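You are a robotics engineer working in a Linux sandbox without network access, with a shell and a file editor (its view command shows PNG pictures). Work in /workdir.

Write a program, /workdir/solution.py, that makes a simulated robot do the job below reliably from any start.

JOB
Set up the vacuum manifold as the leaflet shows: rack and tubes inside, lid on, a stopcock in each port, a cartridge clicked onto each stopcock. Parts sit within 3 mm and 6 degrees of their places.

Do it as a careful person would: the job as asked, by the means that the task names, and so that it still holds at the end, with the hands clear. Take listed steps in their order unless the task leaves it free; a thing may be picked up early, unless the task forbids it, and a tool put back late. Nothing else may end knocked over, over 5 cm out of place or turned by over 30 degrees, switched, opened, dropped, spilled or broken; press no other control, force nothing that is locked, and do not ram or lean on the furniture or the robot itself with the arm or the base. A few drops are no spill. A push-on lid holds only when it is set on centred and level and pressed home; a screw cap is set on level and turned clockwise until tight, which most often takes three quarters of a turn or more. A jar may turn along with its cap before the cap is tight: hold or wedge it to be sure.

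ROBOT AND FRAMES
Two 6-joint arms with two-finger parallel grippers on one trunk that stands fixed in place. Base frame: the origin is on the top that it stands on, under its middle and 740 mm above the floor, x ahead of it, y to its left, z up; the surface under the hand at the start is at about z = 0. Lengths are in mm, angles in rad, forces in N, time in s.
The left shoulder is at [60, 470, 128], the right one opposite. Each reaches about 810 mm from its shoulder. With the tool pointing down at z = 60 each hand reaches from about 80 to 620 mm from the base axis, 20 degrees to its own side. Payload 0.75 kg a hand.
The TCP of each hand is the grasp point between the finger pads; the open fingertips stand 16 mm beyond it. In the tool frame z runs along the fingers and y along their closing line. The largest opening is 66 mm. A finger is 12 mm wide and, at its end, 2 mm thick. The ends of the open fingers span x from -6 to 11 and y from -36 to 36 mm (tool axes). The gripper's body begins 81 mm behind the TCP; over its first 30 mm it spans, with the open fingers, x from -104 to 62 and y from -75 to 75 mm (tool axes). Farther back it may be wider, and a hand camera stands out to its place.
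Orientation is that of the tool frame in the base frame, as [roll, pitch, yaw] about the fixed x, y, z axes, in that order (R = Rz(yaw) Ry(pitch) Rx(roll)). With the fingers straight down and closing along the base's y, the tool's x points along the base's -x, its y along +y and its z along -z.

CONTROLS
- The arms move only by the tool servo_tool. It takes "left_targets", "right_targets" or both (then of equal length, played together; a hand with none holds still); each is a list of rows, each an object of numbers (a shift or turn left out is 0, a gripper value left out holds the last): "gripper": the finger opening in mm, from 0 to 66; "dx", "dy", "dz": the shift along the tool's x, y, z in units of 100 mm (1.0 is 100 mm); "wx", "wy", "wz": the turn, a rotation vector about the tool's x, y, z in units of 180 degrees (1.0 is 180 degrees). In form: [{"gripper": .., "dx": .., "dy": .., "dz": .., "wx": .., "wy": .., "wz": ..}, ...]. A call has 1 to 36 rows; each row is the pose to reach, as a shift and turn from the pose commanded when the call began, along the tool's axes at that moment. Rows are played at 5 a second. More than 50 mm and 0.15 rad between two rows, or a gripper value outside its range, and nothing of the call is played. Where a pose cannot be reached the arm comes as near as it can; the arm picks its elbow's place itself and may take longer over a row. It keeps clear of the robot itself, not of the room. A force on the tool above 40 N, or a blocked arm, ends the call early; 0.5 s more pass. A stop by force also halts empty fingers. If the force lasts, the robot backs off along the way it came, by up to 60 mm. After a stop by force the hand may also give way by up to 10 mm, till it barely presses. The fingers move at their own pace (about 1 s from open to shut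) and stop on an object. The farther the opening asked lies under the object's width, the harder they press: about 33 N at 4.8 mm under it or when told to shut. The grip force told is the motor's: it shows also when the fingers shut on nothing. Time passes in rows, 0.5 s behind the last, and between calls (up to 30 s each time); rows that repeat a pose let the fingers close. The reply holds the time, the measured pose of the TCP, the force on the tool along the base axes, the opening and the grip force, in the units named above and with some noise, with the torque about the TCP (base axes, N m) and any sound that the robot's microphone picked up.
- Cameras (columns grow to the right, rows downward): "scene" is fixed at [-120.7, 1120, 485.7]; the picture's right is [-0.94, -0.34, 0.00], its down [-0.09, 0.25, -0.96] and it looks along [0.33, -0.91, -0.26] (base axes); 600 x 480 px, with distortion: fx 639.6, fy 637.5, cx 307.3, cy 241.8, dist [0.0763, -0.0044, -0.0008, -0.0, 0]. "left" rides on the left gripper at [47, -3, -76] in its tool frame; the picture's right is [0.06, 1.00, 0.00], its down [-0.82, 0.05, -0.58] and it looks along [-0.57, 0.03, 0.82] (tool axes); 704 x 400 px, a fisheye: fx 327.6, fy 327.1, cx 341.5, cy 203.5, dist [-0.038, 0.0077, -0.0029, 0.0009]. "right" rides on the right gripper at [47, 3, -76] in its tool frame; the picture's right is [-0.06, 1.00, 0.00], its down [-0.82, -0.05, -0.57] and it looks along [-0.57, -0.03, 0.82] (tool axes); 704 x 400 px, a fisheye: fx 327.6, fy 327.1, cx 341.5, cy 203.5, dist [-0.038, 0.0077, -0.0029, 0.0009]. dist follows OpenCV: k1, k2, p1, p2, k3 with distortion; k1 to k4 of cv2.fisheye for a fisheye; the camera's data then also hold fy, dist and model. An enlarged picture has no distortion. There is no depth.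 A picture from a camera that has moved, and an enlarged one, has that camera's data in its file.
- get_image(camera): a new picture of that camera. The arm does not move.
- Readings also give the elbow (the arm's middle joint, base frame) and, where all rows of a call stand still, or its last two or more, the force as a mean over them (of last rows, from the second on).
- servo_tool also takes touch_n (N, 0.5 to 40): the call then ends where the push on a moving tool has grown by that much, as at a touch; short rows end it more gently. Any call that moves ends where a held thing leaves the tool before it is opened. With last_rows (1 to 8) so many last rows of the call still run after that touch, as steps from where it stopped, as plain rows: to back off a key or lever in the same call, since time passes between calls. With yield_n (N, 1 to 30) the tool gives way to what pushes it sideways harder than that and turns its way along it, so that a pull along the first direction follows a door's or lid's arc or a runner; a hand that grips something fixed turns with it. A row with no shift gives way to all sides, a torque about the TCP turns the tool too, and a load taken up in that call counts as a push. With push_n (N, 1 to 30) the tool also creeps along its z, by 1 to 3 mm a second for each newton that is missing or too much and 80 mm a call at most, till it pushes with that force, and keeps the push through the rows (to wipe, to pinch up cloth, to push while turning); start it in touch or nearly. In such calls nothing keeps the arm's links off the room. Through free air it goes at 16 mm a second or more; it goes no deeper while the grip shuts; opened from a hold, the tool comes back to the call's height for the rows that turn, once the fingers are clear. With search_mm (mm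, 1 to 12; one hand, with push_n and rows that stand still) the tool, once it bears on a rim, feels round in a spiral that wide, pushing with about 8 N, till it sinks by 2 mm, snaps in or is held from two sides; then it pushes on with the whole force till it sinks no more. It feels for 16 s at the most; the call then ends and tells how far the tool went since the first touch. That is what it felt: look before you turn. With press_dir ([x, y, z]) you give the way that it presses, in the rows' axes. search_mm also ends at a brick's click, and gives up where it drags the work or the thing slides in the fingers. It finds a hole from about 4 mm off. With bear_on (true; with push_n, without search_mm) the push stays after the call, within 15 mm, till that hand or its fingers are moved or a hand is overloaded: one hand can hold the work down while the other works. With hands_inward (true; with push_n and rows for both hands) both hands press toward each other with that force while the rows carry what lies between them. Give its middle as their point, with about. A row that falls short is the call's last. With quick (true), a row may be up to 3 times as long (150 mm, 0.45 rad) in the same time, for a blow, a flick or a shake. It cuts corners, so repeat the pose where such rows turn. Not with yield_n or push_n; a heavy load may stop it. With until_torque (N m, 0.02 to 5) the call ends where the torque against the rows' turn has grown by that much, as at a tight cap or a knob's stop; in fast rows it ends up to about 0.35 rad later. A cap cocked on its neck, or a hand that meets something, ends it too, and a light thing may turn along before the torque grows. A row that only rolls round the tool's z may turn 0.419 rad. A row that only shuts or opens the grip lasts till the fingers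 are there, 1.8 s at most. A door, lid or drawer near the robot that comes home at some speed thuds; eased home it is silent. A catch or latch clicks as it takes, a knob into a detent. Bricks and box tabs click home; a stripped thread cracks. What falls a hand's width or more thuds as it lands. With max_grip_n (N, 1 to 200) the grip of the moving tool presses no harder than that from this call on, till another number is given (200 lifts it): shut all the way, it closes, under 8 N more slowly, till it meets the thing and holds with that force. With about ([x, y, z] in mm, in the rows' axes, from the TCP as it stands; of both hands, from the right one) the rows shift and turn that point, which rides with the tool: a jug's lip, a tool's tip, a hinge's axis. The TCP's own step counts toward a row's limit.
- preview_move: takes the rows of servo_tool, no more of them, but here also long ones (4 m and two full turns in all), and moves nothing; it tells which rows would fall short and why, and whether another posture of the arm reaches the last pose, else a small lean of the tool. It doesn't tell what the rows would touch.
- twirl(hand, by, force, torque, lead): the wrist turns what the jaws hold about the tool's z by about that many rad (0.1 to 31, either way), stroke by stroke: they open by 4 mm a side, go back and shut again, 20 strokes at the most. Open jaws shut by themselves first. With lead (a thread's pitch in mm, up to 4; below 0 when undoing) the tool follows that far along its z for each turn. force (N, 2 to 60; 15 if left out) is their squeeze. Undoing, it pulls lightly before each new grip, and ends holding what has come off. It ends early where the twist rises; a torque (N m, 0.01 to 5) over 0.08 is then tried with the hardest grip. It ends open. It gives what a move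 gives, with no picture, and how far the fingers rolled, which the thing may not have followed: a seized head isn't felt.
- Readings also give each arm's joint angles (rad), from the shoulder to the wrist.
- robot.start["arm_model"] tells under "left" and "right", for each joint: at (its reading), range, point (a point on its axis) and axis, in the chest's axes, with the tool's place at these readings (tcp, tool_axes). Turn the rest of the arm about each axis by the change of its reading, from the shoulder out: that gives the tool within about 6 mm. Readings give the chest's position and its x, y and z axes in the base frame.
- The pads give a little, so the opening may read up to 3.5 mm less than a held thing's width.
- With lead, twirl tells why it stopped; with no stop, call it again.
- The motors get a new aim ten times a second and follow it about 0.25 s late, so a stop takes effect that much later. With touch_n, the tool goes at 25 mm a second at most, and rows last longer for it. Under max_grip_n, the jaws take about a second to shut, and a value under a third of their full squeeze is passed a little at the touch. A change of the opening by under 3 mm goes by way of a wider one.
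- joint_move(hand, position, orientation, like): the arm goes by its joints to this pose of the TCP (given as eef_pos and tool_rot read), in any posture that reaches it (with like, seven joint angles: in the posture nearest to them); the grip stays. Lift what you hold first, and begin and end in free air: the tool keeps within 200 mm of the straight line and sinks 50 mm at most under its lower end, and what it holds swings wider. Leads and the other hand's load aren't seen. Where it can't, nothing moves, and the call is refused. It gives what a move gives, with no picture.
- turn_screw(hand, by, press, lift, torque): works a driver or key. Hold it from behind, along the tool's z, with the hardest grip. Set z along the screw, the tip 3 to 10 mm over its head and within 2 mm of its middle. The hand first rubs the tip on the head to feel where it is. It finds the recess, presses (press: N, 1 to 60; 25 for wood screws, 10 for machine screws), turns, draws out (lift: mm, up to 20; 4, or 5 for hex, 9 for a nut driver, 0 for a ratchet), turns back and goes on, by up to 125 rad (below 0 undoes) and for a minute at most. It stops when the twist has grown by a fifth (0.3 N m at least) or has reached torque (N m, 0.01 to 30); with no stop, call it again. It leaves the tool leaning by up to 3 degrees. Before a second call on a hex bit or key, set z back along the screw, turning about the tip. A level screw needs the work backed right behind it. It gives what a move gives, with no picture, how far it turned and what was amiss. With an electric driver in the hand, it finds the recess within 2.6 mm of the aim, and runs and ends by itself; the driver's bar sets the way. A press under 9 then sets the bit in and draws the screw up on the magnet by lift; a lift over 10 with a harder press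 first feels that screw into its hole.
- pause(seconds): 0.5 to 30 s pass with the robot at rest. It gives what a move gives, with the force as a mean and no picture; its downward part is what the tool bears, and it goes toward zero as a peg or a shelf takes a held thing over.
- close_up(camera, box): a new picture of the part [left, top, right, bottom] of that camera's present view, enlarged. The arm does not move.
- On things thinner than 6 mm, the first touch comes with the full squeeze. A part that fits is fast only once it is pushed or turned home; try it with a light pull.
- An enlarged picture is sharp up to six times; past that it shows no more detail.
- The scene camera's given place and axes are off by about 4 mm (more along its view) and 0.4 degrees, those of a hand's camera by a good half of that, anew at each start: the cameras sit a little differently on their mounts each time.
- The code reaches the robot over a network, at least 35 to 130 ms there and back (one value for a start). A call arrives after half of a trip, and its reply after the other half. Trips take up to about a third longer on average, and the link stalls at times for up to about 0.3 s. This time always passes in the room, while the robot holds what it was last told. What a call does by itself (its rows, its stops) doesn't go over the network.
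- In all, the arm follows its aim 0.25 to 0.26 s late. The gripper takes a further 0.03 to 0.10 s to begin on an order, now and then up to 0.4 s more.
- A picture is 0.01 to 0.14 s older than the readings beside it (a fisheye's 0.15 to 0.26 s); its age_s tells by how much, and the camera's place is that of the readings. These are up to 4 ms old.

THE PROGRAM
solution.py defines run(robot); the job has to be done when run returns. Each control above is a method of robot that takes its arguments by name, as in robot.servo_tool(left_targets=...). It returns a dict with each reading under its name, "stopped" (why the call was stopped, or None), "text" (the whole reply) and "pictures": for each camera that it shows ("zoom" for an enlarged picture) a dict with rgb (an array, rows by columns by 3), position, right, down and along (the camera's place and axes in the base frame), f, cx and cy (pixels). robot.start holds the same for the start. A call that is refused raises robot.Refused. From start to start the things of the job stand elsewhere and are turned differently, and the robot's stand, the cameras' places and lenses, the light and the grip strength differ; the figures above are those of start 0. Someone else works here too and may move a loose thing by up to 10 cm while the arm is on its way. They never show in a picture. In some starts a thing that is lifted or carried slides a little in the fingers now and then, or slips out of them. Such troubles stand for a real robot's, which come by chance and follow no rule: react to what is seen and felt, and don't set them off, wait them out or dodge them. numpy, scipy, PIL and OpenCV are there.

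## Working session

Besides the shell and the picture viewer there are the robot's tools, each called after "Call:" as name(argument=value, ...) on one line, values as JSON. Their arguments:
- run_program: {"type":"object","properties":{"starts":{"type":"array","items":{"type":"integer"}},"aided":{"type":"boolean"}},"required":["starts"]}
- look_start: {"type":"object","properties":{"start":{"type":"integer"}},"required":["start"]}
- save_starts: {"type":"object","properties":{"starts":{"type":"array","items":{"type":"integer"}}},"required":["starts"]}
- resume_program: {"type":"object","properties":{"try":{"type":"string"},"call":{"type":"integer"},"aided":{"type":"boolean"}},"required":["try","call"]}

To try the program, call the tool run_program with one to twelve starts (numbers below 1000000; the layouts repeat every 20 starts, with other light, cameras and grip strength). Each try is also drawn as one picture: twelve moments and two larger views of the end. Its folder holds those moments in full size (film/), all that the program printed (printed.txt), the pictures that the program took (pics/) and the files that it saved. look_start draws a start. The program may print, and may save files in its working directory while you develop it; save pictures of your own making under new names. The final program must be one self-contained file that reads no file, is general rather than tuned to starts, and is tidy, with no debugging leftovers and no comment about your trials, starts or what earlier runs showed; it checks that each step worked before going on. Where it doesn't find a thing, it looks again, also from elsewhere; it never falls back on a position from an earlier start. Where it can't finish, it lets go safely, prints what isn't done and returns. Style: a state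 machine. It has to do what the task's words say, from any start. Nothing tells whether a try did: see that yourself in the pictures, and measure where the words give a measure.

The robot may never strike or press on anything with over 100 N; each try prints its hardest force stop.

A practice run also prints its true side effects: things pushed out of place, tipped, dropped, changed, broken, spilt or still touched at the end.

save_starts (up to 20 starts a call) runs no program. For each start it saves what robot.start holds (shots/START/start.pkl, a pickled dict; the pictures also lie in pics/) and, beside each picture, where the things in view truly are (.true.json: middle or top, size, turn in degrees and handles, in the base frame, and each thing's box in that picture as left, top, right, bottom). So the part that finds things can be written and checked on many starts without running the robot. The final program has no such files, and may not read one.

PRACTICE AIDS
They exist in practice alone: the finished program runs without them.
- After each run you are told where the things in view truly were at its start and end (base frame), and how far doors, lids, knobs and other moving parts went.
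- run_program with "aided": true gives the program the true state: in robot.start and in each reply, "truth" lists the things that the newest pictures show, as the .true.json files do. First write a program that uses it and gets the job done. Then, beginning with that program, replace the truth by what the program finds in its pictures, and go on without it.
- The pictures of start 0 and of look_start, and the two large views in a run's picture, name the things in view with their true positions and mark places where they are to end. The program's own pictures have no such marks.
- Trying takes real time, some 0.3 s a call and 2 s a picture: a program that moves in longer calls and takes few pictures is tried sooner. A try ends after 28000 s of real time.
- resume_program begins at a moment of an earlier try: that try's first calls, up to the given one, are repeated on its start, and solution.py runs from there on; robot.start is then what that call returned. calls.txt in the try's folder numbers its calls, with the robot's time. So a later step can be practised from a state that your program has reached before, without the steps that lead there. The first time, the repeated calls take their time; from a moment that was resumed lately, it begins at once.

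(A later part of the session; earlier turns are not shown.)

```bash
cd /workdir; cat src/c_*.py src/d_*.py src/e_*.py
```

```text
# ---------------------------------------------------------------- pictures and edge fitting

def sample(image, pixels):
    flat = pixels.reshape(-1, 2).astype(np.float32)
    rows = np.concatenate([flat, np.zeros((-len(flat) % 512, 2), np.float32)]).reshape(-1, 512, 2)
    out = cv2.remap(image, rows, None, cv2.INTER_LINEAR, borderMode=cv2.BORDER_REPLICATE)
    return out.reshape(-1, 3)[:len(flat)].reshape(pixels.shape[:-1] + (3,))


def response(step, contrast):
    """How well a measured colour step agrees with the expected one; weak ones may go either way."""
    size = np.sqrt((step * step) @ np.float32([1, 2, 2]))
    signed = (step * unit(contrast).astype(np.float32)).sum(-1)
    sure = (np.abs(contrast[..., 0]) > .3) | (norm(contrast[..., 1:]) > .2)
    return np.where(sure, signed, np.maximum(signed, .7 * size))


@lru_cache(None)
def template(kind, direction):
    """A few edge points of that kind as seen from that direction, favouring the ones that stand out."""
    box = bounds(kind)
    points, _, side, contrast = outline(SHAPES[kind], box.corners.mean(0) + 350 * unit(direction), box.size / 35)
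    worth = np.cumsum(np.minimum(norm(contrast), .5) + .06)
    return np.float32([points, side, contrast])[:, np.searchsorted(worth, (np.arange(56) + .5) / 56 * worth[-1])]


class Picture:
    """A close-up. Poses handed to its methods are in the camera's frame."""

    def __init__(self, data, arm):
        self.arm, self.f, self.middle = arm, data['f'], np.array([data['cx'], data['cy']])
        rgb = cv2.GaussianBlur(np.asarray(data['rgb'], np.float32), (0, 0), .8)
        plain = rgb[::6, ::6].reshape(-1, 3)
        plain = plain[(plain.min(1) > 40) & (plain.max(1) < np.minimum(250, 1.35 * plain.min(1)))]
        white = np.median(plain / plain.mean(1, keepdims=True), 0) if len(plain) > 200 else np.ones(3)
        mix = np.array([[1 / 3, 1 / 3, 1 / 3], [1, -1, 0], [.5, .5, -1]]) / white
        self.levels = [cv2.transform(rgb, mix)]
        for _ in range(4):
            self.levels.append(cv2.pyrDown(self.levels[-1]))
        self.free = np.zeros(rgb.shape[:2], bool)
        self.free[3:-3, 3:-3] = True

    def pixels(self, points):
        return points[..., :2] * (self.f / np.maximum(points[..., 2:], 2)) + self.middle.astype(points.dtype)

    def rays(self, pixels):
        flat = (np.asarray(pixels, float) - self.middle) / self.f
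        return unit(np.concatenate([flat, np.ones_like(flat[..., :1])], -1))

    def depths(self, solids, M, margin):
        """How far away these solids, grown by the margin, are at each pixel."""
        (rows, columns), back = self.free.shape, inverse(M)
        rays = self.rays(np.mgrid[2:columns:4, 2:rows:4].T)
        depths = first_hit(solids, back[:3, 3], carry(back, rays.reshape(-1, 3)), -margin)
        return cv2.resize(depths.reshape(rays.shape[:2]), (columns, rows), interpolation=cv2.INTER_NEAREST)

    def shows(self, pixels):
        rows, columns = self.free.shape
        return self.free[np.clip(pixels[..., 1], 0, rows - 1).astype(int), np.clip(pixels[..., 0], 0, columns - 1).astype(int)]

    def coloured(self, paint):
        light, red, yellow = np.moveaxis(self.levels[0], -1, 0)
        red, yellow = red / (light + 15), yellow / (light + 15)
        return self.free & {
            'red': (red > .42) & (red > 1.15 * yellow), 'green': (red < -.27) & (yellow > -.12),
            'blue': (yellow < -.36) & (red < -.1), 'brass': (yellow > .42) & (red > .1) & (red < .8 * yellow)}[paint]

    def blobs(self, paint):
        """Sight lines to the patches of that colour, with their solid angles."""
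        _, _, stats, middles = cv2.connectedComponentsWithStats(self.coloured(paint).astype(np.uint8))
        return [(ray, area * ray[2] ** 3 / self.f ** 2)
                for ray, area in zip(self.rays(middles[1:]), stats[1:, 4]) if area >= 6]

    def support(self, kind, poses, blur, plain):
        """For each pose, the evidence for that kind's edges, from blur mm to both sides; plain weighs the uncoloured ones."""
        eyes = unit(-np.einsum('nji,nj->ni', poses[:, :3, :3], place(poses, bounds(kind).corners.mean(0))))
        keys, which = np.unique(np.round(eyes * 3.5).astype(int), axis=0, return_inverse=True)
        points, side, contrast = np.stack([template(kind, tuple(key)) for key in keys], 1)[:, which.ravel()]
        level = int(np.clip(np.log2(blur * self.f / max(np.median(poses[:, 2, 3]), 50)) + .3, 0, len(self.levels) - 1))
        poses = poses.astype(np.float32)
        inner, outer = (self.pixels((points + sign * np.float32(blur) * side) @ poses[:, :3, :3].transpose(0, 2, 1)
                                    + poses[:, None, :3, 3]) for sign in (-1, 1))
        a, b = (sample(self.levels[level], at / 2 ** level) for at in (inner, outer))
        evidence = response((a - b) / ((a + b)[..., :1] / 2 + 15), contrast)
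        vivid = norm(contrast[..., 1:]) > .2
        evidence = np.tanh(evidence / np.where(vivid, .4, np.clip(blur / 10, .08, .25))) * (self.shows(inner) & self.shows(outer))
        weights = np.where(vivid, 1, plain)
        return (evidence * weights).sum(1) / (weights.sum(1) + 3)

    def sift(self, kind, poses, S, blurs, pivot=(0, 0, 0), plain=1., keep=30):
        """Keeps the best supported poses and scatters new ones round them, ever more finely; best first."""
        for blur, finer in zip(blurs, blurs[1:]):
            best = poses[np.argsort(-self.support(kind, poses, blur, plain))[:keep]]
            steps = scatter(S * (finer / blurs[0]) ** 2, (12, len(best)))
            poses = np.r_[best, (nudged(best @ pose(pivot), steps) @ pose(np.negative(pivot))).reshape(-1, 4, 4)]
        return poses[np.argsort(-self.support(kind, poses, blurs[-1], plain))]


class Fit:
    """Draws a model's edges onto those in the picture, from the pose M and within the prior (M0, S)."""

    def __init__(self, picture, edges, M, M0, S, reaches):
        self.M, self.count, self.matched, self.least, self.colour, self.merit, self.surprise = M, 0, 0, 0, 0, 0, 0
        stiffness = np.linalg.inv(S + 1e-8 * np.eye(6))
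        fineness = max(1, .13 * picture.f / M[2, 3])
        for reach in (int(reach * fineness) for reach in reaches):
            points, tangents, side, contrast = edges(self.M)
            arms = points @ self.M[:3, :3].T
            seen = arms + self.M[:3, 3]
            at = picture.pixels(seen)
            keep = picture.shows(at)
            if keep.sum() < 8:
                return
            arms, seen, at, contrast = arms[keep], seen[keep], at[keep], contrast[keep]
            along = unit(picture.pixels(seen + .1 * tangents[keep] @ self.M[:3, :3].T) - at)
            across = along[:, ::-1] * [-1, 1]
            outward = picture.pixels(seen + .1 * side[keep] @ self.M[:3, :3].T) - at
            across *= np.where((outward * across).sum(1) < 0, -1, 1)[:, None]
            offsets, strength = self.peaks(picture, at, along, across, contrast, reach + 2)
            slope = np.c_[across, -(across * seen[:, :2]).sum(1) / seen[:, 2]] * picture.f / seen[:, 2:]
            J = np.c_[slope, np.cross(arms, slope)]
            step, rows, astray = np.zeros(6), np.arange(len(J)), between(M0, self.M)
            for scale in np.geomspace(reach, max(reach / 3, .7), 4):
                weights = strength / (1 + ((offsets - (J @ step)[:, None]) / scale) ** 2) ** 2
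                best = weights.argmax(1)
                weighted = J.T * weights[rows, best] * (.15 / scale ** 2)
                self.H, pull = weighted @ J, weighted @ offsets[rows, best]
                step = np.linalg.solve(self.H + stiffness, pull - stiffness @ astray)
            self.M, self.pull = nudged(self.M, step), pull - self.H @ step
        tolerance = max(1.1, .25 * picture.f / self.M[2, 3])
        good = (np.abs(offsets[rows, best] - J @ step) < tolerance) & (strength[rows, best] > 0)
        bright, plain = norm(contrast[:, 1:]) > .35, np.clip(norm(contrast), .1, .3)
        self.count, self.matched = len(J), np.average(good, weights=plain)
        whole, found = ((J.T * (plain * these)) @ J + 5 * stiffness for these in (1, good))
        self.least = np.linalg.eigvals(np.linalg.solve(whole, found)).real.min()  # the share matched in the worst direction
        self.colour = good[bright].mean() if bright.sum() > 5 else self.matched
        self.merit = (good * np.sqrt(strength[rows, best])).sum() / (len(J) + 10) * (1 + .3 * self.least)
        astray = between(M0, self.M)
        self.surprise = astray @ stiffness @ astray

    def sound(self):
        return self.matched > .55 and self.colour > .45 and self.least > .15 and self.surprise < 30

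    @staticmethod
    def peaks(picture, at, along, across, contrast, reach):
        """The candidate edges on a short line across each model edge: offsets in pixels, and weights."""
        line = at[:, None] + np.arange(-reach - 2, reach + 3)[:, None] * across[:, None]
        profile = sum(sample(picture.levels[0], line + d * along[:, None]) for d in (-1.5, 0, 1.5)) / 3
        step = (profile[:, :-2] - profile[:, 2:]) / (profile[..., :1].mean(1, keepdims=True) + 15)
        r = response(step, contrast[:, None]) * picture.shows(line[:, 1:-1])
        a, b, c = r[:, :-2], r[:, 1:-1], r[:, 2:]
        peak = (b > a) & (b >= c) & (b > np.clip(3.5 * np.median(np.abs(np.diff(step[..., 0]))), .01, .025))
        offsets = np.arange(-reach, reach + 1) + peak * .5 * (a - c) / np.where(peak, a - 2 * b + c, 1)
        b = b * peak
        return offsets, np.clip(b / .2, 0, 1) ** .7 * np.sqrt(b / (b.max(1, keepdims=True) + 1e-6))


# ---------------------------------------------------------------- the filter

def spread(shift, degrees):
    """The covariance of a step."""
    return np.diag(np.r_[np.broadcast_to(shift, 3), np.broadcast_to(degrees, 3) * DEG] ** 2)


def lever(arm):
    """Maps a body's step at one point to its step at another, arm away."""
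    return np.eye(6) - np.kron([[0, 1], [0, 0]], skew(arm))


def twice(T):
    return np.kron(np.eye(2), T[:3, :3])


class Node:
    """A pose on a parent's (or on the table), with six uncertain numbers in the filter."""

    def __init__(self, world, parent, local, doubt):
        self.world, self.parent, self.local = world, parent, local
        self.rows = slice(len(world.P), len(world.P) + 6)
        world.P = np.pad(world.P, (0, 6))
        world.nodes.append(self)
        self.blur(doubt)

    @property
    def pose(self):
        return self.parent.pose @ self.local if self.parent else self.local

    def slope(self):
        """How the filter's numbers nudge this pose."""
        J, above = np.zeros((6, len(self.world.P))), np.eye(4)
        if self.parent:
            above = self.parent.pose
            J = lever(above[:3, :3] @ self.local[:3, 3]) @ self.parent.slope()
        J[:, self.rows] += twice(above)
        return J

    def seen_from(self, frame):
        """This pose in another node's frame, and its slope."""
        if frame is None:
            return self.pose, self.slope()
        A, B = frame.pose, self.pose
        return inverse(A) @ B, twice(A).T @ (self.slope() - lever(B[:3, 3] - A[:3, 3]) @ frame.slope())

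    def expected(self, frame):
        M, J = self.seen_from(frame)
        return M, J @ self.world.P @ J.T

    def correct(self, step):
        self.local = nudged(self.local, step)

    def blur(self, doubt):
        self.world.P[self.rows, self.rows] += doubt

    def attach(self, parent, doubt):
        """From now on it rides on that parent."""
        self.local, J = self.seen_from(parent)
        self.parent, P = parent, self.world.P
        P[self.rows] = J @ P
        P[:, self.rows] = P @ J.T
        self.blur(doubt)

    def reset(self, parent, local, doubt):
        self.parent, self.local = parent, local
        self.world.P[self.rows], self.world.P[:, self.rows] = 0, 0
        self.blur(doubt)

    def observe(self, frame, M, H, pull=0, floor=0):
        """Takes in that this pose is M in that frame, with information H; floor is what no measure resolves."""
        P, applied = self.world.P, np.zeros(len(self.world.P))
        for _ in range(2):
            now, J = self.seen_from(frame)
            gain = P @ J.T @ np.linalg.inv(np.eye(6) + H @ (J @ P @ J.T + floor))
            total = gain @ (H @ (between(now, M) + J @ applied) + pull)
            for node in self.world.nodes:
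                node.correct((total - applied)[node.rows])
            applied = total
        P -= gain @ H @ J @ P
        P[:] = (P + P.T) / 2


class Thing(Node):
    def __init__(self, world, kind, parent, local, doubt):
        super().__init__(world, parent, local, doubt)
        self.kind, self.solids, self.box = kind, SHAPES[kind], bounds(kind)
        self.seat, self.misses, self.clicked = None, 0, False

    @property
    def middle(self):
        return place(self.pose, self.box.corners.mean(0))

    @property
    def corners(self):
        return carry(self.pose, self.box.corners)

    def distance(self, points):
        return self.box.distance(carry(inverse(self.pose), points))


# ---------------------------------------------------------------- an arm with its camera

SLACK = np.array([4.5, 2.4, 2.8, 2.6, 1, 4.1]) / 1000  # friction: how far each joint trails its command, unloaded
SIGNS = {'left': (-1, 1, 1, -1, 1, -1), 'right': 1}  # of the joint readings
STIFFNESS = np.array([75, 240, 227, 50, 80, 30]) * 1000  # N mm / rad


def dense(side, path, shift, turn):
    """The joint path with its steps cut up so that none moves the tool by more than that."""
    out = [path[0]]
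    for a, b in zip(path, path[1:]):
        T = frames(side, np.linspace(a, b, 9))[6]
        size = max(np.max(norm(between(A, B).reshape(2, 3)) / (shift, turn)) for A, B in zip(T, T[1:]))
        out += list(np.linspace(a, b, int(8.3 * size) + 2)[1:])
    return np.array(out)


def sag(side, q):
    """How far each joint's command has to lie off it to bear the arm's own weight."""
    F = frames(side, q)
    lumps = (F[2, :3, 3], 1, 2), (F[3, :3, 3], .8, 3), (place(F[6], (-10, 0, -120)), .9, 6)
    moment = sum(mass * np.cross(at - F[:6, :3, 3], Z) * (np.arange(6) < borne)[:, None] for at, mass, borne in lumps)
    return np.einsum('nij,nj,ni->n', F[:6, :3, :3], AXES, moment) * (0, 2, 2, 11, 6.5, 0) * 1e-5


def camera_pose(data):
    T = pose(data['position'])
    u, _, v = np.linalg.svd(np.c_[data['right'], data['down'], data['along']])
    T[:3, :3] = u @ v
    return T


class JointErrors(Node):
    """Six numbers in the filter, one for each joint reading."""

    def __init__(self, world, degrees):
        super().__init__(world, None, np.zeros(6), np.diag((np.array(degrees) * DEG) ** 2))

    def correct(self, step):
        self.local = self.local + step


class Arm(JointErrors):
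    """A joint reading is off by a constant, and by a wave over the joint's turn."""

    def __init__(self, world, robot, side):
        super().__init__(world, (.9, .4, .4, 2, 1.3, 2.7))
        self.waves = {wave: JointErrors(world, (.3, .25, .25, .5, .5, .4)) for wave in (np.sin, np.cos)}
        self.robot, self.side, self.held, self.clicked = robot, side, None, False
        self.note(robot.start)
        self.optics = {key: robot.start['pictures'][side][key] for key in ('f', 'fy', 'cx', 'cy', 'dist')}
        self.extent = np.array(robot.start['pictures'][side]['rgb'].shape[1::-1])
        self.mount = inverse(frames(side, self.reading)[6]) @ camera_pose(robot.start['pictures'][side])
        self.lens = Node(world, self, self.mount, spread(2.5, .3))
        self.tips = Thing(world, 'fingertips', self, np.eye(4), spread(.3, .2))
        self.command, self.trim = self.reading + sag(side, self.reading), np.zeros(6)
        self.push = np.zeros(3)  # the force that the hand is to exert

    def error(self, reading):
        return self.local + sum(wave(reading) * height.local for wave, height in self.waves.items())

    @property
    def q(self):
        return self.reading + self.error(self.reading)

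    @property
    def pose(self):
        return frames(self.side, self.q)[6]

    def slope(self):
        J = np.zeros((6, len(self.world.P)))
        J[:, self.rows] = jacobian(self.side, self.q)
        for wave, height in self.waves.items():
            J[:, height.rows] = J[:, self.rows] * wave(self.reading)
        return J

    def note(self, reply):
        T = frames(self.side, np.delete(reply[self.side + '_joint angles'], 2) * SIGNS[self.side])[6]
        T[:3, 3] = reply[self.side + '_eef_pos']
        self.reading = joints(self.side, T)
        self.gap, self.force = reply[self.side + '_finger_gap'], np.array(reply[self.side + '_contact_force'])
        self.clicked |= 'snap' in reply['text'] or 'click' in reply['text']

    def wake(self):
        """Commands the pose that the arm is in, so that the command is known from here on."""
        T = frames(self.side, self.command)[6]
        angles = heading(T[2, [2, 1]]), -np.arcsin(T[2, 0]), heading(T[:2, 0])
        self.note(self.robot.joint_move(hand=self.side, position=T[:3, 3].tolist(), orientation=[float(a) for a in angles]))

    def play(self, commands, gap=None, pace=1., **options):
        """Runs through these joint commands; a stop is Trouble."""
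        commands = dense(self.side, [self.command, *commands], 45 * pace, .14 * pace)[1:]
        for chunk in np.array_split(commands, -(-len(commands) // 36)):
            poses = inverse(frames(self.side, self.command)[6]) @ frames(self.side, chunk)[6]
            steps = [between(np.eye(4), T) / np.repeat([100, np.pi], 3) for T in poses]
            rows = [dict(zip(('dx', 'dy', 'dz', 'wx', 'wy', 'wz'), step.tolist())) for step in steps]
            if gap is not None:
                rows[0]['gripper'] = float(gap)
            reply = self.robot.servo_tool(**{self.side + '_targets': rows}, **options)
            self.note(reply)
            self.command = self.reading if reply['stopped'] else chunk[-1]
            if reply['stopped']:
                raise Trouble(f"the {self.side} arm stopped: {reply['stopped']}")

    def grip(self, gap):
        self.play([self.command] * 2, gap)

    def lead(self, reading, way):
        """The command that brings the joints to this reading when they move that way."""
        droop = sag(self.side, reading) + self.push @ jacobian(self.side, reading)[:3] / STIFFNESS
        return reading + droop + self.trim + way * (SLACK + .5 * np.abs(droop))

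    def follow(self, path, learn=0., **options):
        """Takes the true joints along the path, and learns that share of how far they fall short."""
        path = np.array([self.q, *path])
        path = path - self.error(path - self.error(path))
        self.blur(np.diag(np.abs(np.diff(path, axis=0)).sum(0) * 1e-3 ** 2))
        ways = np.clip(np.diff(path, axis=0) / 1e-4, -1, 1)
        commands = [self.lead(reading, way) for reading, way in zip(path[1:], ways)]
        self.play(commands + [commands[-1]] * 2 + [self.lead(path[-1], 0)], **options)
        self.trim = .98 * self.trim + learn * np.abs(ways[-1]) * np.clip(path[-1] - self.reading, -.004, .004)

    def glide(self, T, step=2., learn=.15, **options):
        """Takes the tool straight to that pose, step mm a row."""
        whole = between(self.pose, T)
        rows = int(max(norm(whole[:3]), 200 * norm(whole[3:]), 12) / step) + 1
        path = joints(self.side, nudged(self.pose, np.linspace(0, whole, rows + 1)[1:]))
        if not np.isfinite(path).all() or np.abs(np.diff(np.r_[[self.q], path], axis=0)).max() > .5:
            raise Trouble(f'the {self.side} arm cannot go straight there')
        self.follow(path, learn, **options)

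    def press(self, force):
        """Presses down with this force on what the hand touches."""
        extra = -force * jacobian(self.side, self.reading)[2] / STIFFNESS
        self.play([self.command + share * extra for share in (*np.linspace(0, 1, int(force / 2) + 2)[1:], 1, 1)])

    def ease(self):
        """Lets up, so that the hand stays where it is."""
        rest = self.lead(self.reading, 0)
        self.play([(self.command + rest) / 2, rest])

    def fisheye(self, points):
        """Where points in the camera's frame show in its whole picture."""
        angle = np.arctan2(norm(points[..., :2]), points[..., 2])
        angle = angle * np.polyval(np.r_[self.optics['dist'][::-1], 1], angle ** 2)
        return (unit(points[..., :2]) * angle[..., None] * (self.optics['f'], self.optics['fy'])
                + (self.optics['cx'], self.optics['cy']))

    def close_up(self, points, margin=0.):
        """A picture round these points of the room, with the fingers masked."""
        at = self.fisheye(carry(inverse(self.lens.pose), points))
        low, high = np.clip(at.min(0) - margin, 0, self.extent), np.clip(at.max(0) + margin, 0, self.extent)
        half = np.clip((high - low).max() / 2, 45, self.extent[1] / 2)
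        middle = np.clip((low + high) / 2, half, self.extent - half)
        box = [int(edge) for edge in np.r_[middle - half, middle + half]]
        return self.develop(self.robot.close_up(camera=self.side, box=box)['pictures']['zoom'])

    def develop(self, data):
        self.reading = joints(self.side, camera_pose(data) @ inverse(self.mount))
        picture = Picture(data, self)
        if self.gap > OPEN - 1.5 and self.tips.expected(self.lens)[1][0, 0] > .2 ** 2:
            self.world.track(picture, self.tips, loose=False)
        hand = picture.depths(jaws(self.gap), inverse(self.lens.local), .3 + 2 * np.sqrt(self.lens.expected(self)[1][0, 0]))
        picture.free &= hand >= (picture.depths(self.held.solids, self.held.seen_from(self.lens)[0], 2) if self.held else np.inf)
        return picture
```

```bash
cd /workdir; cat src/f_*.py src/g_*.py
```

```text
# ---------------------------------------------------------------- what is where

BIG = ('tube tray', 'parts tray', 'rack', 'lid', 'tank', 'leaflet')
MARKS = {'stopcock': ('red', 45, ((0, 6, 18), (0, -10, 18))), 'cartridge': ('green', 170, ((0, 0, 60),))}  # mm2, places
ROUND = ('tube', 'cartridge')
ROUGH = {'tube tray': 3, 'parts tray': 2, 'leaflet': 12}  # how much less exact these models are
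DOTS = np.array([(u + scale * x, v - .27 * scale * x, 0, red) for x in SLOTS for u, v, scale, red in (  # on the leaflet
    (54.5, 194, .335, 1), (-151, 79, .326, 1), (-48.5, 80, .262, 1), (-48.5, 92.5, .262, -1), (53, 109, .33, -1))])
MISLEADING = {  # the known things that are masked in a search
    'tube tray': ('parts tray', 'tank', 'leaflet'), 'parts tray': ('tube tray', 'tank', 'leaflet'),
    'tank': ('tube tray', 'parts tray', 'leaflet'), 'rack': ('lid', 'leaflet'),
    'lid': ('rack', 'tank', 'leaflet'), 'tube': ('tube', 'cartridge', 'leaflet')}
COUNTS = {**dict.fromkeys(BIG, 1), 'tube': 6, 'stopcock': 6, 'cartridge': 6}
ON_TABLE = Block((-60, -590, -10), (730, 590, 100))
Hint = namedtuple('Hint', 'kind at eye')


def meet(eye, rays, height):
    """Where falling sight lines come to that height."""
    return eye + rays * ((height - eye[2]) / np.minimum(rays[..., 2], -.01))[..., None]


def resting(kind, n):
    """Random poses over the origin in which a small part stands or lies, on the table or on something low."""
    spin, yaw = RANDOM.uniform(-np.pi, np.pi, (2, n))
    tilt = np.where(RANDOM.random(n) < .15, 0, RANDOM.normal(90, RANDOM.choice([6, 15, 30], n))) * DEG
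    T = turned(Z, yaw) @ turned(Y, tilt) @ turned(Z, spin)
    corners = np.concatenate([solid.corners for solid in SHAPES[kind]])
    T[:, 2, 3] = RANDOM.choice([0, 0, 0, 4, 4, 11, 18, 32], n) - (T[:, 2, :3] @ corners.T).min(1)
    return T


def loosely(kind, T, shift, degrees):
    """The covariance of a step that takes a part at T about its middle; a round part's spin is left out."""
    moved = twice(T) @ lever(-bounds(kind).corners.mean(0))
    return moved @ spread(shift, (degrees, degrees, degrees * (kind not in ROUND))) @ moved.T


def resolution(thing, M):
    """The covariance of what one picture cannot tell about a pose in the camera's frame."""
    size, distance, ray = thing.box.size, norm(M[:3, 3]), unit(M[:3, 3])
    R = spread(.08 + distance / 1800, 14 / size + distance / 5000)
    R[:3, :3] += np.outer(ray, ray) * (distance * (.1 / size + .002)) ** 2
    return R * ROUGH.get(thing.kind, 1) ** 2


class World:
    """The filter's covariance P, the things found so far, and hints: where colours suggest a small part."""

    def __init__(self):
        self.P, self.nodes, self.things, self.hints = np.zeros((0, 0)), [], [], []
        self.table = Node(self, None, np.eye(4), spread(0, 0))
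        self.clutter = 300  # things not yet found may be as high as this
        self.strayed = {}  # where a thing of that kind was when it went missing

    def all(self, kind):
        return [thing for thing in self.things if thing.kind == kind]

    def the(self, kind):
        return next(iter(self.all(kind)), None)

    def add(self, kind, parent, local, doubt):
        self.things.append(Thing(self, kind, parent, local, doubt))
        return self.things[-1]

    def missing(self, kind):
        return len(self.all(kind)) < COUNTS[kind] or (kind in BIG and kind in self.strayed)

    def lose(self, thing):
        """A small part is forgotten; a big one keeps what is on it, and stays in the way till it is found again."""
        self.strayed[thing.kind], thing.seat = thing.middle, None
        if thing.kind not in BIG:
            self.things.remove(thing)
        elif isinstance(thing.parent, Arm):
            thing.reset(None, pose(thing.pose[:3, 3] * (1, 1, 0), heading(thing.pose[:3, 0]) * Z), spread(30, 10))

    def hidden(self, eye, points, but=None):
        """Which of these points the known things hide from the eye."""
        out = first_hit(POLE, eye, points) < 1
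        for thing in self.things:
            back = inverse(thing.pose)
            start, ends = place(back, eye), carry(back, points)
            near = np.flatnonzero(thing.box.hit(start, ends - start, 0) < 1)
            if len(near) and thing is not but:
                out[near] |= first_hit(thing.solids, start, ends[near], -.2) < 1 - 1.5 / norm(ends[near] - start)
        return out

    def edges(self, picture, kind, but=None):
        """A function from a pose in the camera's frame to the edges that would show."""
        C = picture.arm.lens.pose

        def visible(M):
            found = outline(SHAPES[kind], inverse(M)[:3, 3], max(5 * norm(M[:3, 3]) / picture.f, .4))
            keep = found[0][:, 2] > -2 if kind == 'fingertips' else ~self.hidden(C[:3, 3], carry(C @ M, found[0]), but)
            return [column[keep] for column in found]
        return visible

    def share(self, picture, kind, M, but=None):
        """How much of the outline shows."""
        C, points = picture.arm.lens.pose, outline(SHAPES[kind], inverse(M)[:3, 3], bounds(kind).size / 20)[0]
        shows = picture.shows(picture.pixels(carry(M, points))) & (carry(M, points)[:, 2] > 20)
        return np.mean(shows & ~self.hidden(C[:3, 3], carry(C @ M, points), but)) if shows.any() else 0.

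    def showing(self, picture, thing):
        return self.share(picture, thing.kind, thing.seen_from(picture.arm.lens)[0], thing)

    def locate(self, picture, thing, extra, searches):
        """The best fit within what is known of the thing's pose, widened by extra."""
        M0, S = thing.expected(picture.arm.lens)
        S, edges, pixel = S + extra, self.edges(picture, thing.kind, thing), norm(M0[:3, 3]) / picture.f
        doubt = np.sqrt(np.trace(S[:2, :2]) + np.trace(S[3:, 3:]) * (thing.box.size / 4) ** 2)
        S = S + resolution(thing, M0)
        fit = Fit(picture, edges, M0, M0, S, (int(np.clip(2 * doubt / pixel, 5, 14)), 5, 3))
        for _ in range(searches):
            if doubt < 3 * pixel or fit.matched > .78:
                break
            blurs = np.geomspace(np.clip(doubt / 2, 2 * pixel, thing.box.size / 10), max(1.5 * pixel, .4), 4)
            start = picture.sift(thing.kind, nudged(M0, scatter(S, 400)), S / 4, blurs)[0]
            fit = max(fit, Fit(picture, edges, start, M0, S, (7, 4, 3)), key=lambda f: f.merit)
        return fit

    def track(self, picture, thing, searches=1, loose=True):
        """Refits a known thing, allowing a loose one to have shifted. True: seen, False: gone, None: out of sight."""
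        lens, share = picture.arm.lens, self.showing(picture, thing)
        if share < (.02 if thing.kind in BIG and (searches > 1 or thing.kind not in ROUGH) else .25):
            return None
        fit, shifted = self.locate(picture, thing, 0, min(searches, 2)), False
        if fit.count < 25:
            return None
        flat = thing.kind in BIG and not isinstance(thing.parent, Arm)
        extra = spread((3, 3, .5), (.2, .2, 2)) if flat else loosely(thing.kind, thing.local, 3, 400 / thing.box.size)
        if loose and not (fit.sound() and (searches == 1 or fit.matched > .72)):
            axes = twice(thing.seen_from(lens)[0] @ inverse(thing.local))
            other = self.locate(picture, thing, axes @ extra @ axes.T, searches)
            shifted = other.sound() and other.matched > .62 and (other.merit > 1.15 * fit.merit or not fit.sound())
        if shifted:
            fit = other
            thing.blur(extra)
        if fit.sound():
            thing.observe(lens, fit.M, fit.H, fit.pull, resolution(thing, fit.M))
        return True if fit.sound() else False if share > .25 else None

    def update(self, picture, chief=(), reach=250, kinds=COUNTS):
        """Refits the chief things and the near ones, the most telling first, and spots new ones; returns those seen."""
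        def telling(thing):
            return thing.parent is picture.arm, self.showing(picture, thing) * thing.box.size / ROUGH.get(thing.kind, 1)

        seen, eye = [], picture.arm.lens.pose[None, :3, 3]
        kinds = set(kinds) - ({'rack', 'tube'} if any(lid.seat for lid in self.all('lid')) else set())
        near = [thing for thing in self.things if thing in chief or (thing.kind in kinds and thing.distance(eye) < reach)]
        for thing in sorted(near, key=telling, reverse=True):
            found = self.track(picture, thing, 4 if thing in chief else 1)
            if found:
                seen.append(thing)
            thing.misses = 0 if found else thing.misses + (found is False)
        return seen + self.spot(picture)

    def propose(self, picture, kind, poses, doubt, blurs):
        """The best fit that a search among these poses in the room leads to, either way round."""
        C, S = picture.arm.lens.expected(None)
        best = picture.sift(kind, inverse(C) @ poses, twice(C).T @ doubt @ twice(C), blurs)[0]
        moved = lever((C @ best)[:3, 3] - C[:3, 3])
        S = twice(C).T @ (4 * doubt + moved @ S @ moved.T) @ twice(C)
        fits = [Fit(picture, self.edges(picture, kind, self.the(kind) if kind in BIG else None), M, M, S, (8, 5, 3))
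                for M in (best, best @ (pose(90 * Z, np.pi * X) if kind == 'tube' else turned(Z, np.pi)))]
        return max(fits, key=lambda fit: fit.merit)

    def discover(self, picture):
        """Searches the picture for the missing things that have no coloured mark."""
        back, free = inverse(picture.arm.lens.pose), picture.free
        for kind in filter(self.missing, (*BIG[:-1], 'tube')):
            for thing in self.things:
                if thing.kind in MISLEADING[kind] and not (thing.kind in BIG and self.missing(thing.kind)):
                    picture.free = picture.free & np.isinf(picture.depths(thing.solids[:3], back @ thing.pose, 2))
            places = self.places(picture, kind)
            if len(places) > 500:
                (self.find_tube if kind == 'tube' else self.find_upright)(picture, kind, places)
            picture.free = free
        if self.missing('leaflet'):
            self.find_leaflet(picture)

    def places(self, picture, kind):
        """Random places on the table that the picture shows, most of them near where such a thing went missing."""
        C, pixels = picture.arm.lens.pose, RANDOM.uniform(0, picture.free.shape[::-1], (16000, 2))
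        places = meet(C[:3, 3], picture.rays(pixels) @ C[:3, :3].T, 0)
        if kind in self.strayed:
            places[:10000] = RANDOM.normal(self.strayed[kind], 70, (10000, 3)) * (1, 1, 0)
        return places[picture.shows(picture.pixels(carry(inverse(C), places))) & (ON_TABLE.distance(places) < 0)]

    def find_upright(self, picture, kind, places):
        poses = pose(places, np.outer(RANDOM.uniform(-np.pi, np.pi, len(places)), Z))
        fit = self.propose(picture, kind, poses, spread((10, 10, 5), (1.5, 1.5, 6)), (12, 12, 8, 5, 3, 2))
        if 'tray' in kind:
            other = 'tube tray' if kind == 'parts tray' else 'parts tray'
            rival = self.propose(picture, other, np.array([picture.arm.lens.pose @ fit.M]), spread(2, .3), (2, 2))
            kind, fit = max((kind, fit), (other, rival), key=lambda pair: pair[1].merit)
        if fit.sound() and self.share(picture, kind, fit.M, self.the(kind)) > .65 and self.missing(kind):
            self.adopt(picture, kind, fit)

    def find_tube(self, picture, kind, places):
        if kind not in self.strayed:
            return
        poses = resting(kind, len(places))
        poses[:, :2, 3] = places[:, :2] - 45 * poses[:, :2, 2]
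        holes = [owner.pose @ pose(spots) for name, spots, _ in (SEATS[kind], STATIONS[kind]) for owner in self.all(name)]
        for poses, doubt, blurs in ((np.concatenate(holes), spread(1, 1), (2, 1.5, 1)), (poses, spread(5, 5), (5, 5, 3, 2, 1.3))):
            fit = self.propose(picture, kind, poses, doubt, blurs)
            if fit.sound() and fit.matched > .7 and self.share(picture, kind, fit.M) > .3:
                return self.enter(picture, kind, fit)

    def find_leaflet(self, picture):
        """Its edges are faint, but its drawings show rows of red handles and green bands."""
        C, dots = picture.arm.lens.pose, carry(LEAN, DOTS[:, :3])
        tint = picture.levels[0] / (picture.levels[0][..., :1] + 15)
        tint = (cv2.GaussianBlur(tint, (0, 0), 1) - cv2.GaussianBlur(tint, (0, 0), 7)) * picture.free[..., None]
        peaks = np.argwhere((tint == cv2.dilate(tint, np.ones((5, 5))))[..., 1] & (tint[..., 1] > .06))
        rays = picture.rays(peaks[np.argsort(-tint[(*peaks.T, 1)])[:80], ::-1]) @ C[:3, :3].T
        turns = turned(Z, np.arange(0, 360, 4) * DEG)
        poses = np.concatenate([pose(meet(C[:3, 3], rays, dot[2]))[:, None] @ turns @ pose(-dot) for dot in dots[10:13]])
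        poses = poses[ON_TABLE.distance(poses[:, 0, :3, 3]) < 30].reshape(-1, 4, 4)
        if not len(poses):
            return
        for reach in (6, 4, 2, 1, 0):
            at = picture.pixels(carry(inverse(C) @ poses, dots))
            score = (np.tanh(sample(tint, at)[..., 1] * DOTS[:, 3] / .06) * picture.shows(at)).sum(1)
            best = poses[np.argsort(-score)[:20]]
            steps = scatter(spread(reach, (reach / 5, reach / 5, reach / 3)), (60, len(best)))
            poses = np.r_[best, nudged(best, steps).reshape(-1, 4, 4)]
        if score.max() > max(19, .8 * picture.shows(at[score.argmax()]).sum()):
            M = inverse(C) @ best[0]
            S = twice(C).T @ loosely('leaflet', best[0], 6, 2) @ twice(C)
            self.adopt(picture, 'leaflet', Fit(picture, self.edges(picture, 'leaflet'), M, M, S, (8, 5, 3)))

    def adopt(self, picture, kind, fit):
        """Adds a big thing, on the table or on the tray under it."""
        lens = picture.arm.lens
        W = lens.pose @ fit.M
        raised = kind in ('rack', 'lid')
        level = pose((*W[:2, 3], 2 * raised), heading(W[:3, 0]) * Z)
        thing = self.the(kind) or self.add(kind, None, level, 0)
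        thing.reset(None, level, spread((30, 30, .2 + 2 * raised), (.05 + .5 * raised,) * 2 + (20,)))
        thing.observe(lens, fit.M, fit.H, fit.pull, resolution(thing, fit.M))
        self.strayed.pop(kind, None)
        thing.misses = 0
        for at in STATIONS['tube'][1] if kind == 'tube tray' and not self.all('tube') else ():
            self.add('tube', thing, pose(at), spread((1, 1, .5), (1, 1, 0)))

    def explains(self, eye, ray, kind):
        """Whether a patch of that kind's colour on this sight line may be on a known thing."""
        for thing in self.things:
            back = inverse(thing.pose)
            if thing.kind == kind and (thing.parent or not thing.misses):
                if norm(np.cross(carry(thing.pose, MARKS[kind][2]) - eye, ray)).min() < 8 + norm(thing.middle - eye) / 60:
                    return True
            elif thing.kind == 'leaflet' or thing.kind == 'tank':
                solid = thing.solids[0 if thing.kind == 'leaflet' else -2]
                if np.isfinite(solid.hit(place(back, eye), ray[None] @ back[:3, :3].T, -2)):
                    return True
        return False

    def spot(self, picture):
        """Makes small parts of the unexplained coloured patches that show sharply enough, and hints of the rest."""
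        lens, found = picture.arm.lens, []
        eye, back = lens.pose[:3, 3], inverse(lens.pose)
        self.hints = [hint for hint in self.hints
                      if not picture.shows(picture.pixels(place(back, hint.at))) or self.hidden(eye, hint.at[None])[0]]
        for kind, (paint, area, marks) in MARKS.items():
            for ray, size in sorted(picture.blobs(paint), key=lambda blob: -blob[1])[:40]:
                ray = back[:3, :3].T @ ray
                at = meet(eye, ray, np.array([15, 45]))
                at = at[int(self.hidden(eye, at[:1])[0])]
                if ON_TABLE.distance(at[None]) > 0 or not .15 < size * norm(at - eye) ** 2 / area < 4 or self.explains(eye, ray, kind):
                    continue
                part = self.identify(picture, kind, ray) if norm(at - eye) / picture.f < .42 else None
                if part:
                    found.append(part)
                elif all(hint.kind != kind or norm(hint.at - at) > 15 for hint in self.hints):
                    self.hints.append(Hint(kind, at, eye))
        self.hints = [hint for hint in self.hints if not self.explains(hint.eye, unit(hint.at - hint.eye), hint.kind)]
        return found

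    def identify(self, picture, kind, ray):
        """The small part whose coloured mark lies on this sight line, if its shape fits there."""
        lens, marks = picture.arm.lens, MARKS[kind][2]
        poses = resting(kind, 4000)
        at = carry(poses, marks)[np.arange(4000), np.arange(4000) % len(marks)]
        poses[:, :3, 3] += meet(lens.pose[:3, 3], ray, at[:, 2]) - at
        ups = poses[:, 2, :3] * (kind not in ROUND, kind not in ROUND, 1.2)
        sorts, guesses = np.c_[ups, -ups[:, :2]].argmax(1), []  # by the side that is up
        keep = 60 // len(set(sorts))
        for sort in set(sorts):
            rough = picture.sift(kind, inverse(lens.pose) @ poses[sorts == sort], spread((1.2, 1.2, 5), 6), (2, 2, 1.4, 1), marks[0], .15, keep)
            for flip in pose(marks[0]) @ turned(Y, [0, np.pi]) @ pose(np.negative(marks[0])):
                guesses.append(picture.sift(kind, rough[:3 * keep] @ flip, spread((.4, .4, 3), 3.5), (1, 1, .7, .5), marks[0], 1, keep)[0])
        fits = [Fit(picture, self.edges(picture, kind), M, M, loosely(kind, M, 5, 8), (7, 4, 3))
                for M in picture.sift(kind, np.array(guesses), None, (.5,))[:3]]
        fit = max(fits, key=lambda fit: fit.merit)
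        return self.enter(picture, kind, fit) if fit.sound() and self.share(picture, kind, fit.M) > .6 else None

    def enter(self, picture, kind, fit):
        """Adds a small part, or takes the fit for a known one that is about there."""
        lens = picture.arm.lens
        W = lens.pose @ fit.M
        near = [old for old in self.all(kind) if norm(old.middle - place(W, old.box.corners.mean(0))) < (20 if old.misses else 7)]
        thing = near[0] if near else self.add(kind, None, W, 0)
        local = inverse(thing.parent.pose) @ W if thing.parent else W
        thing.reset(thing.parent, local, loosely(kind, local, 30, 30))
        thing.observe(lens, fit.M, fit.H, fit.pull, resolution(thing, fit.M))
        thing.misses = 0
        return thing


# ---------------------------------------------------------------- keeping clear

ROOM = [Block((-900, -900, -99), (999, 999, 0)), Block((-900, -900, 0), (999, -598, 2000)),
        Block((738, -900, 0), (999, 999, 2000)), *POLE,
        *(solid for x, y, _ in SHOULDERS.values() for solid in (
            post(112, 0, 22, at=(x, y)), post(72, 0, 170, at=(x, y)), slab(70, 60, 0, 80, at=(x - 120, y))))]
ELSEWHERE = {'left': Block((-900, -900, 0), (999, -330, 2000)), 'right': Block((-900, 330, 0), (999, 999, 2000))}
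LIMBS = ((1, Rod((0, 0, 0), (0, 0, 300), 30)), (2, Rod((0, 0, 0), (0, 0, 270), 20)))
BALLS = np.array([  # frame, x, y, z, radius
    *((6, 0, y, -85, 29) for y in (-54, -18, 18, 54)), (6, 47, 0, -78, 21), (6, -88, 0, -122, 29), (6, -55, 0, -125, 29),
    (6, 0, 0, -130, 40), (6, 0, 0, -165, 38), (6, 0, 0, -200, 38), *((2, 0, 0, z, 34) for z in range(50, 300, 50)),
    (2, 0, 0, 0, 55), *((1, 0, 0, z, 32) for z in (150, 200, 250, 300))], float)


@lru_cache(64)
def finger_balls(gap):
    back = np.array([1, 4, 8, 13, 20, 30, 42, 58])
    return np.array([(6, 3.45 - .1 * d + across * (5 + .3 * d - r), side * (gap / 2 + .07 * d + r), 16 - d, r)
                     for d, r in zip(back, .8 + .2 * back) for across in (-1, 0, 1) for side in (-1, 1)])


@lru_cache(None)
def lattice(box):
    return grid(*(np.linspace(a, b, int((b - a) / 25) + 2) for a, b in zip(*box.corners[[0, -1]])))


def clearance(arm, q, gap, skip=(), load=None):
    """For each set of joint angles: the room round the arm and its load (30 at most), and their lowest height."""
    balls = np.r_[BALLS, finger_balls(gap)]
    if load:
        balls = np.r_[balls, [(6, *point, 0) for point in carry(load.local, lattice(load.box))]]
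    F = frames(arm.side, q)
    points = np.concatenate([carry(F[i], balls[balls[:, 0] == i, 1:4]) for i in (6, 2, 1)], 1)
    radii = np.concatenate([balls[balls[:, 0] == i, 4] for i in (6, 2, 1)])
    lowest = (points[..., 2] - radii)[:, :-4].min(1)
    room = np.full(points.shape[:2], 30.)
    for i, limb in LIMBS:
        hand = carry(inverse(F[i]), points[:, :7]).reshape(-1, 3)
        room[:, :7] = np.minimum(room[:, :7], limb.distance(hand).reshape(-1, 7) - radii[:7] + 12)
    points, radii, room = points.reshape(-1, 3), np.tile(radii, len(q)), room.ravel()
    groups = [(np.eye(4), solid, [solid]) for solid in ROOM + [ELSEWHERE[arm.side]]]
    groups += [(thing.pose, thing.box, thing.solids) for thing in arm.world.things
               if thing not in skip and not isinstance(thing.parent, Arm)]
    reach = np.ascontiguousarray(np.r_[points.T - radii, -points.T - radii])
    for T, box, solids in groups:
        corners = carry(T, box.corners)
        near = np.flatnonzero((reach < np.r_[corners.max(0), -corners.min(0)][:, None] + 30).all(0))
        local = carry(inverse(T), points[near])
        for solid in solids if len(near) else ():
            if not (isinstance(solid, Rod) and solid.length < .1):
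                room[near] = np.minimum(room[near], solid.distance(local) - radii[near])
    return np.c_[room.reshape(len(q), -1).min(1), lowest]


def route(arm, goal, care=1.):
    """A clear joint path to the goal, or None; near its ends it needs little more room than they have."""
    ends = np.array([arm.q, goal])
    T, rooms = frames(arm.side, ends)[6], clearance(arm, ends, arm.gap, load=arm.held)

    def roomy(q):
        away = norm(frames(arm.side, q)[6, :, None, :3, 3] - T[:, :3, 3])
        wanted = np.minimum((rooms - 1 / care + care * away[..., None] * (.08, .35)).min(1), (18 * care, arm.world.clutter * care))
        return (clearance(arm, q, arm.gap, load=arm.held) > wanted).all(1)

    @lru_cache(None)
    def clear(i, j):
        return roomy(dense(arm.side, stops[[i, j]], 12, .1)).all()

    shifts = [pose(up * Z - back * end[:3, 2]) @ end for end in T for up, back in grid((0, 50, 120, 200), (0, 70, 150))[1:]]
    raised = [np.r_[q[0], lean, elbow, q[3:]] for q in ends for lean, elbow in ((-.3, 1.5), (-.1, .9), (q[1] - .4, q[2]))]
    stops = np.r_[joints(arm.side, np.array(shifts)), raised, RANDOM.normal(np.linspace(*ends, 20) - (0, .4, 0, 0, 0, 0), .3)]
    stops = stops[within(stops)]
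    stops = np.r_[ends, stops[roomy(stops)]] if len(stops) else ends
    lengths = norm((stops[:, None] - stops) * (2, 2, 2, 1, 1, .5)) + .1
    for _ in range(120):
        before, way = dijkstra(lengths, indices=1, return_predecessors=True)[1], [0]
        while way[-1] not in (1, -9999):
            way.append(before[way[-1]])
        if way[-1] != 1:
            break
        legs = sorted(zip(way, way[1:]), key=min)
        blocked = next((leg for leg in legs if not clear(*sorted(leg))), None)
        if blocked is None:
            return stops[way[1:]]
        lengths[blocked] = lengths[blocked[::-1]] = np.inf
    return None


def viewpoints(arm, targets, distance, yaws, tilts, aside):
    """Joint angles at which the camera has the targets that far away, and that far aside of the tool's z."""
    T = pointing(yaws, tilts)
    T[:, :3, 3] = targets - place(T, arm.mount[:3, 3] + distance * np.array([-np.sin(aside), 0, np.cos(aside)]))
    q = joints(arm.side, T)
    q = q[within(q)]
    return q[(clearance(arm, q, OPEN, load=arm.held) > (20, arm.world.clutter)).all(1)] if len(q) else q
```

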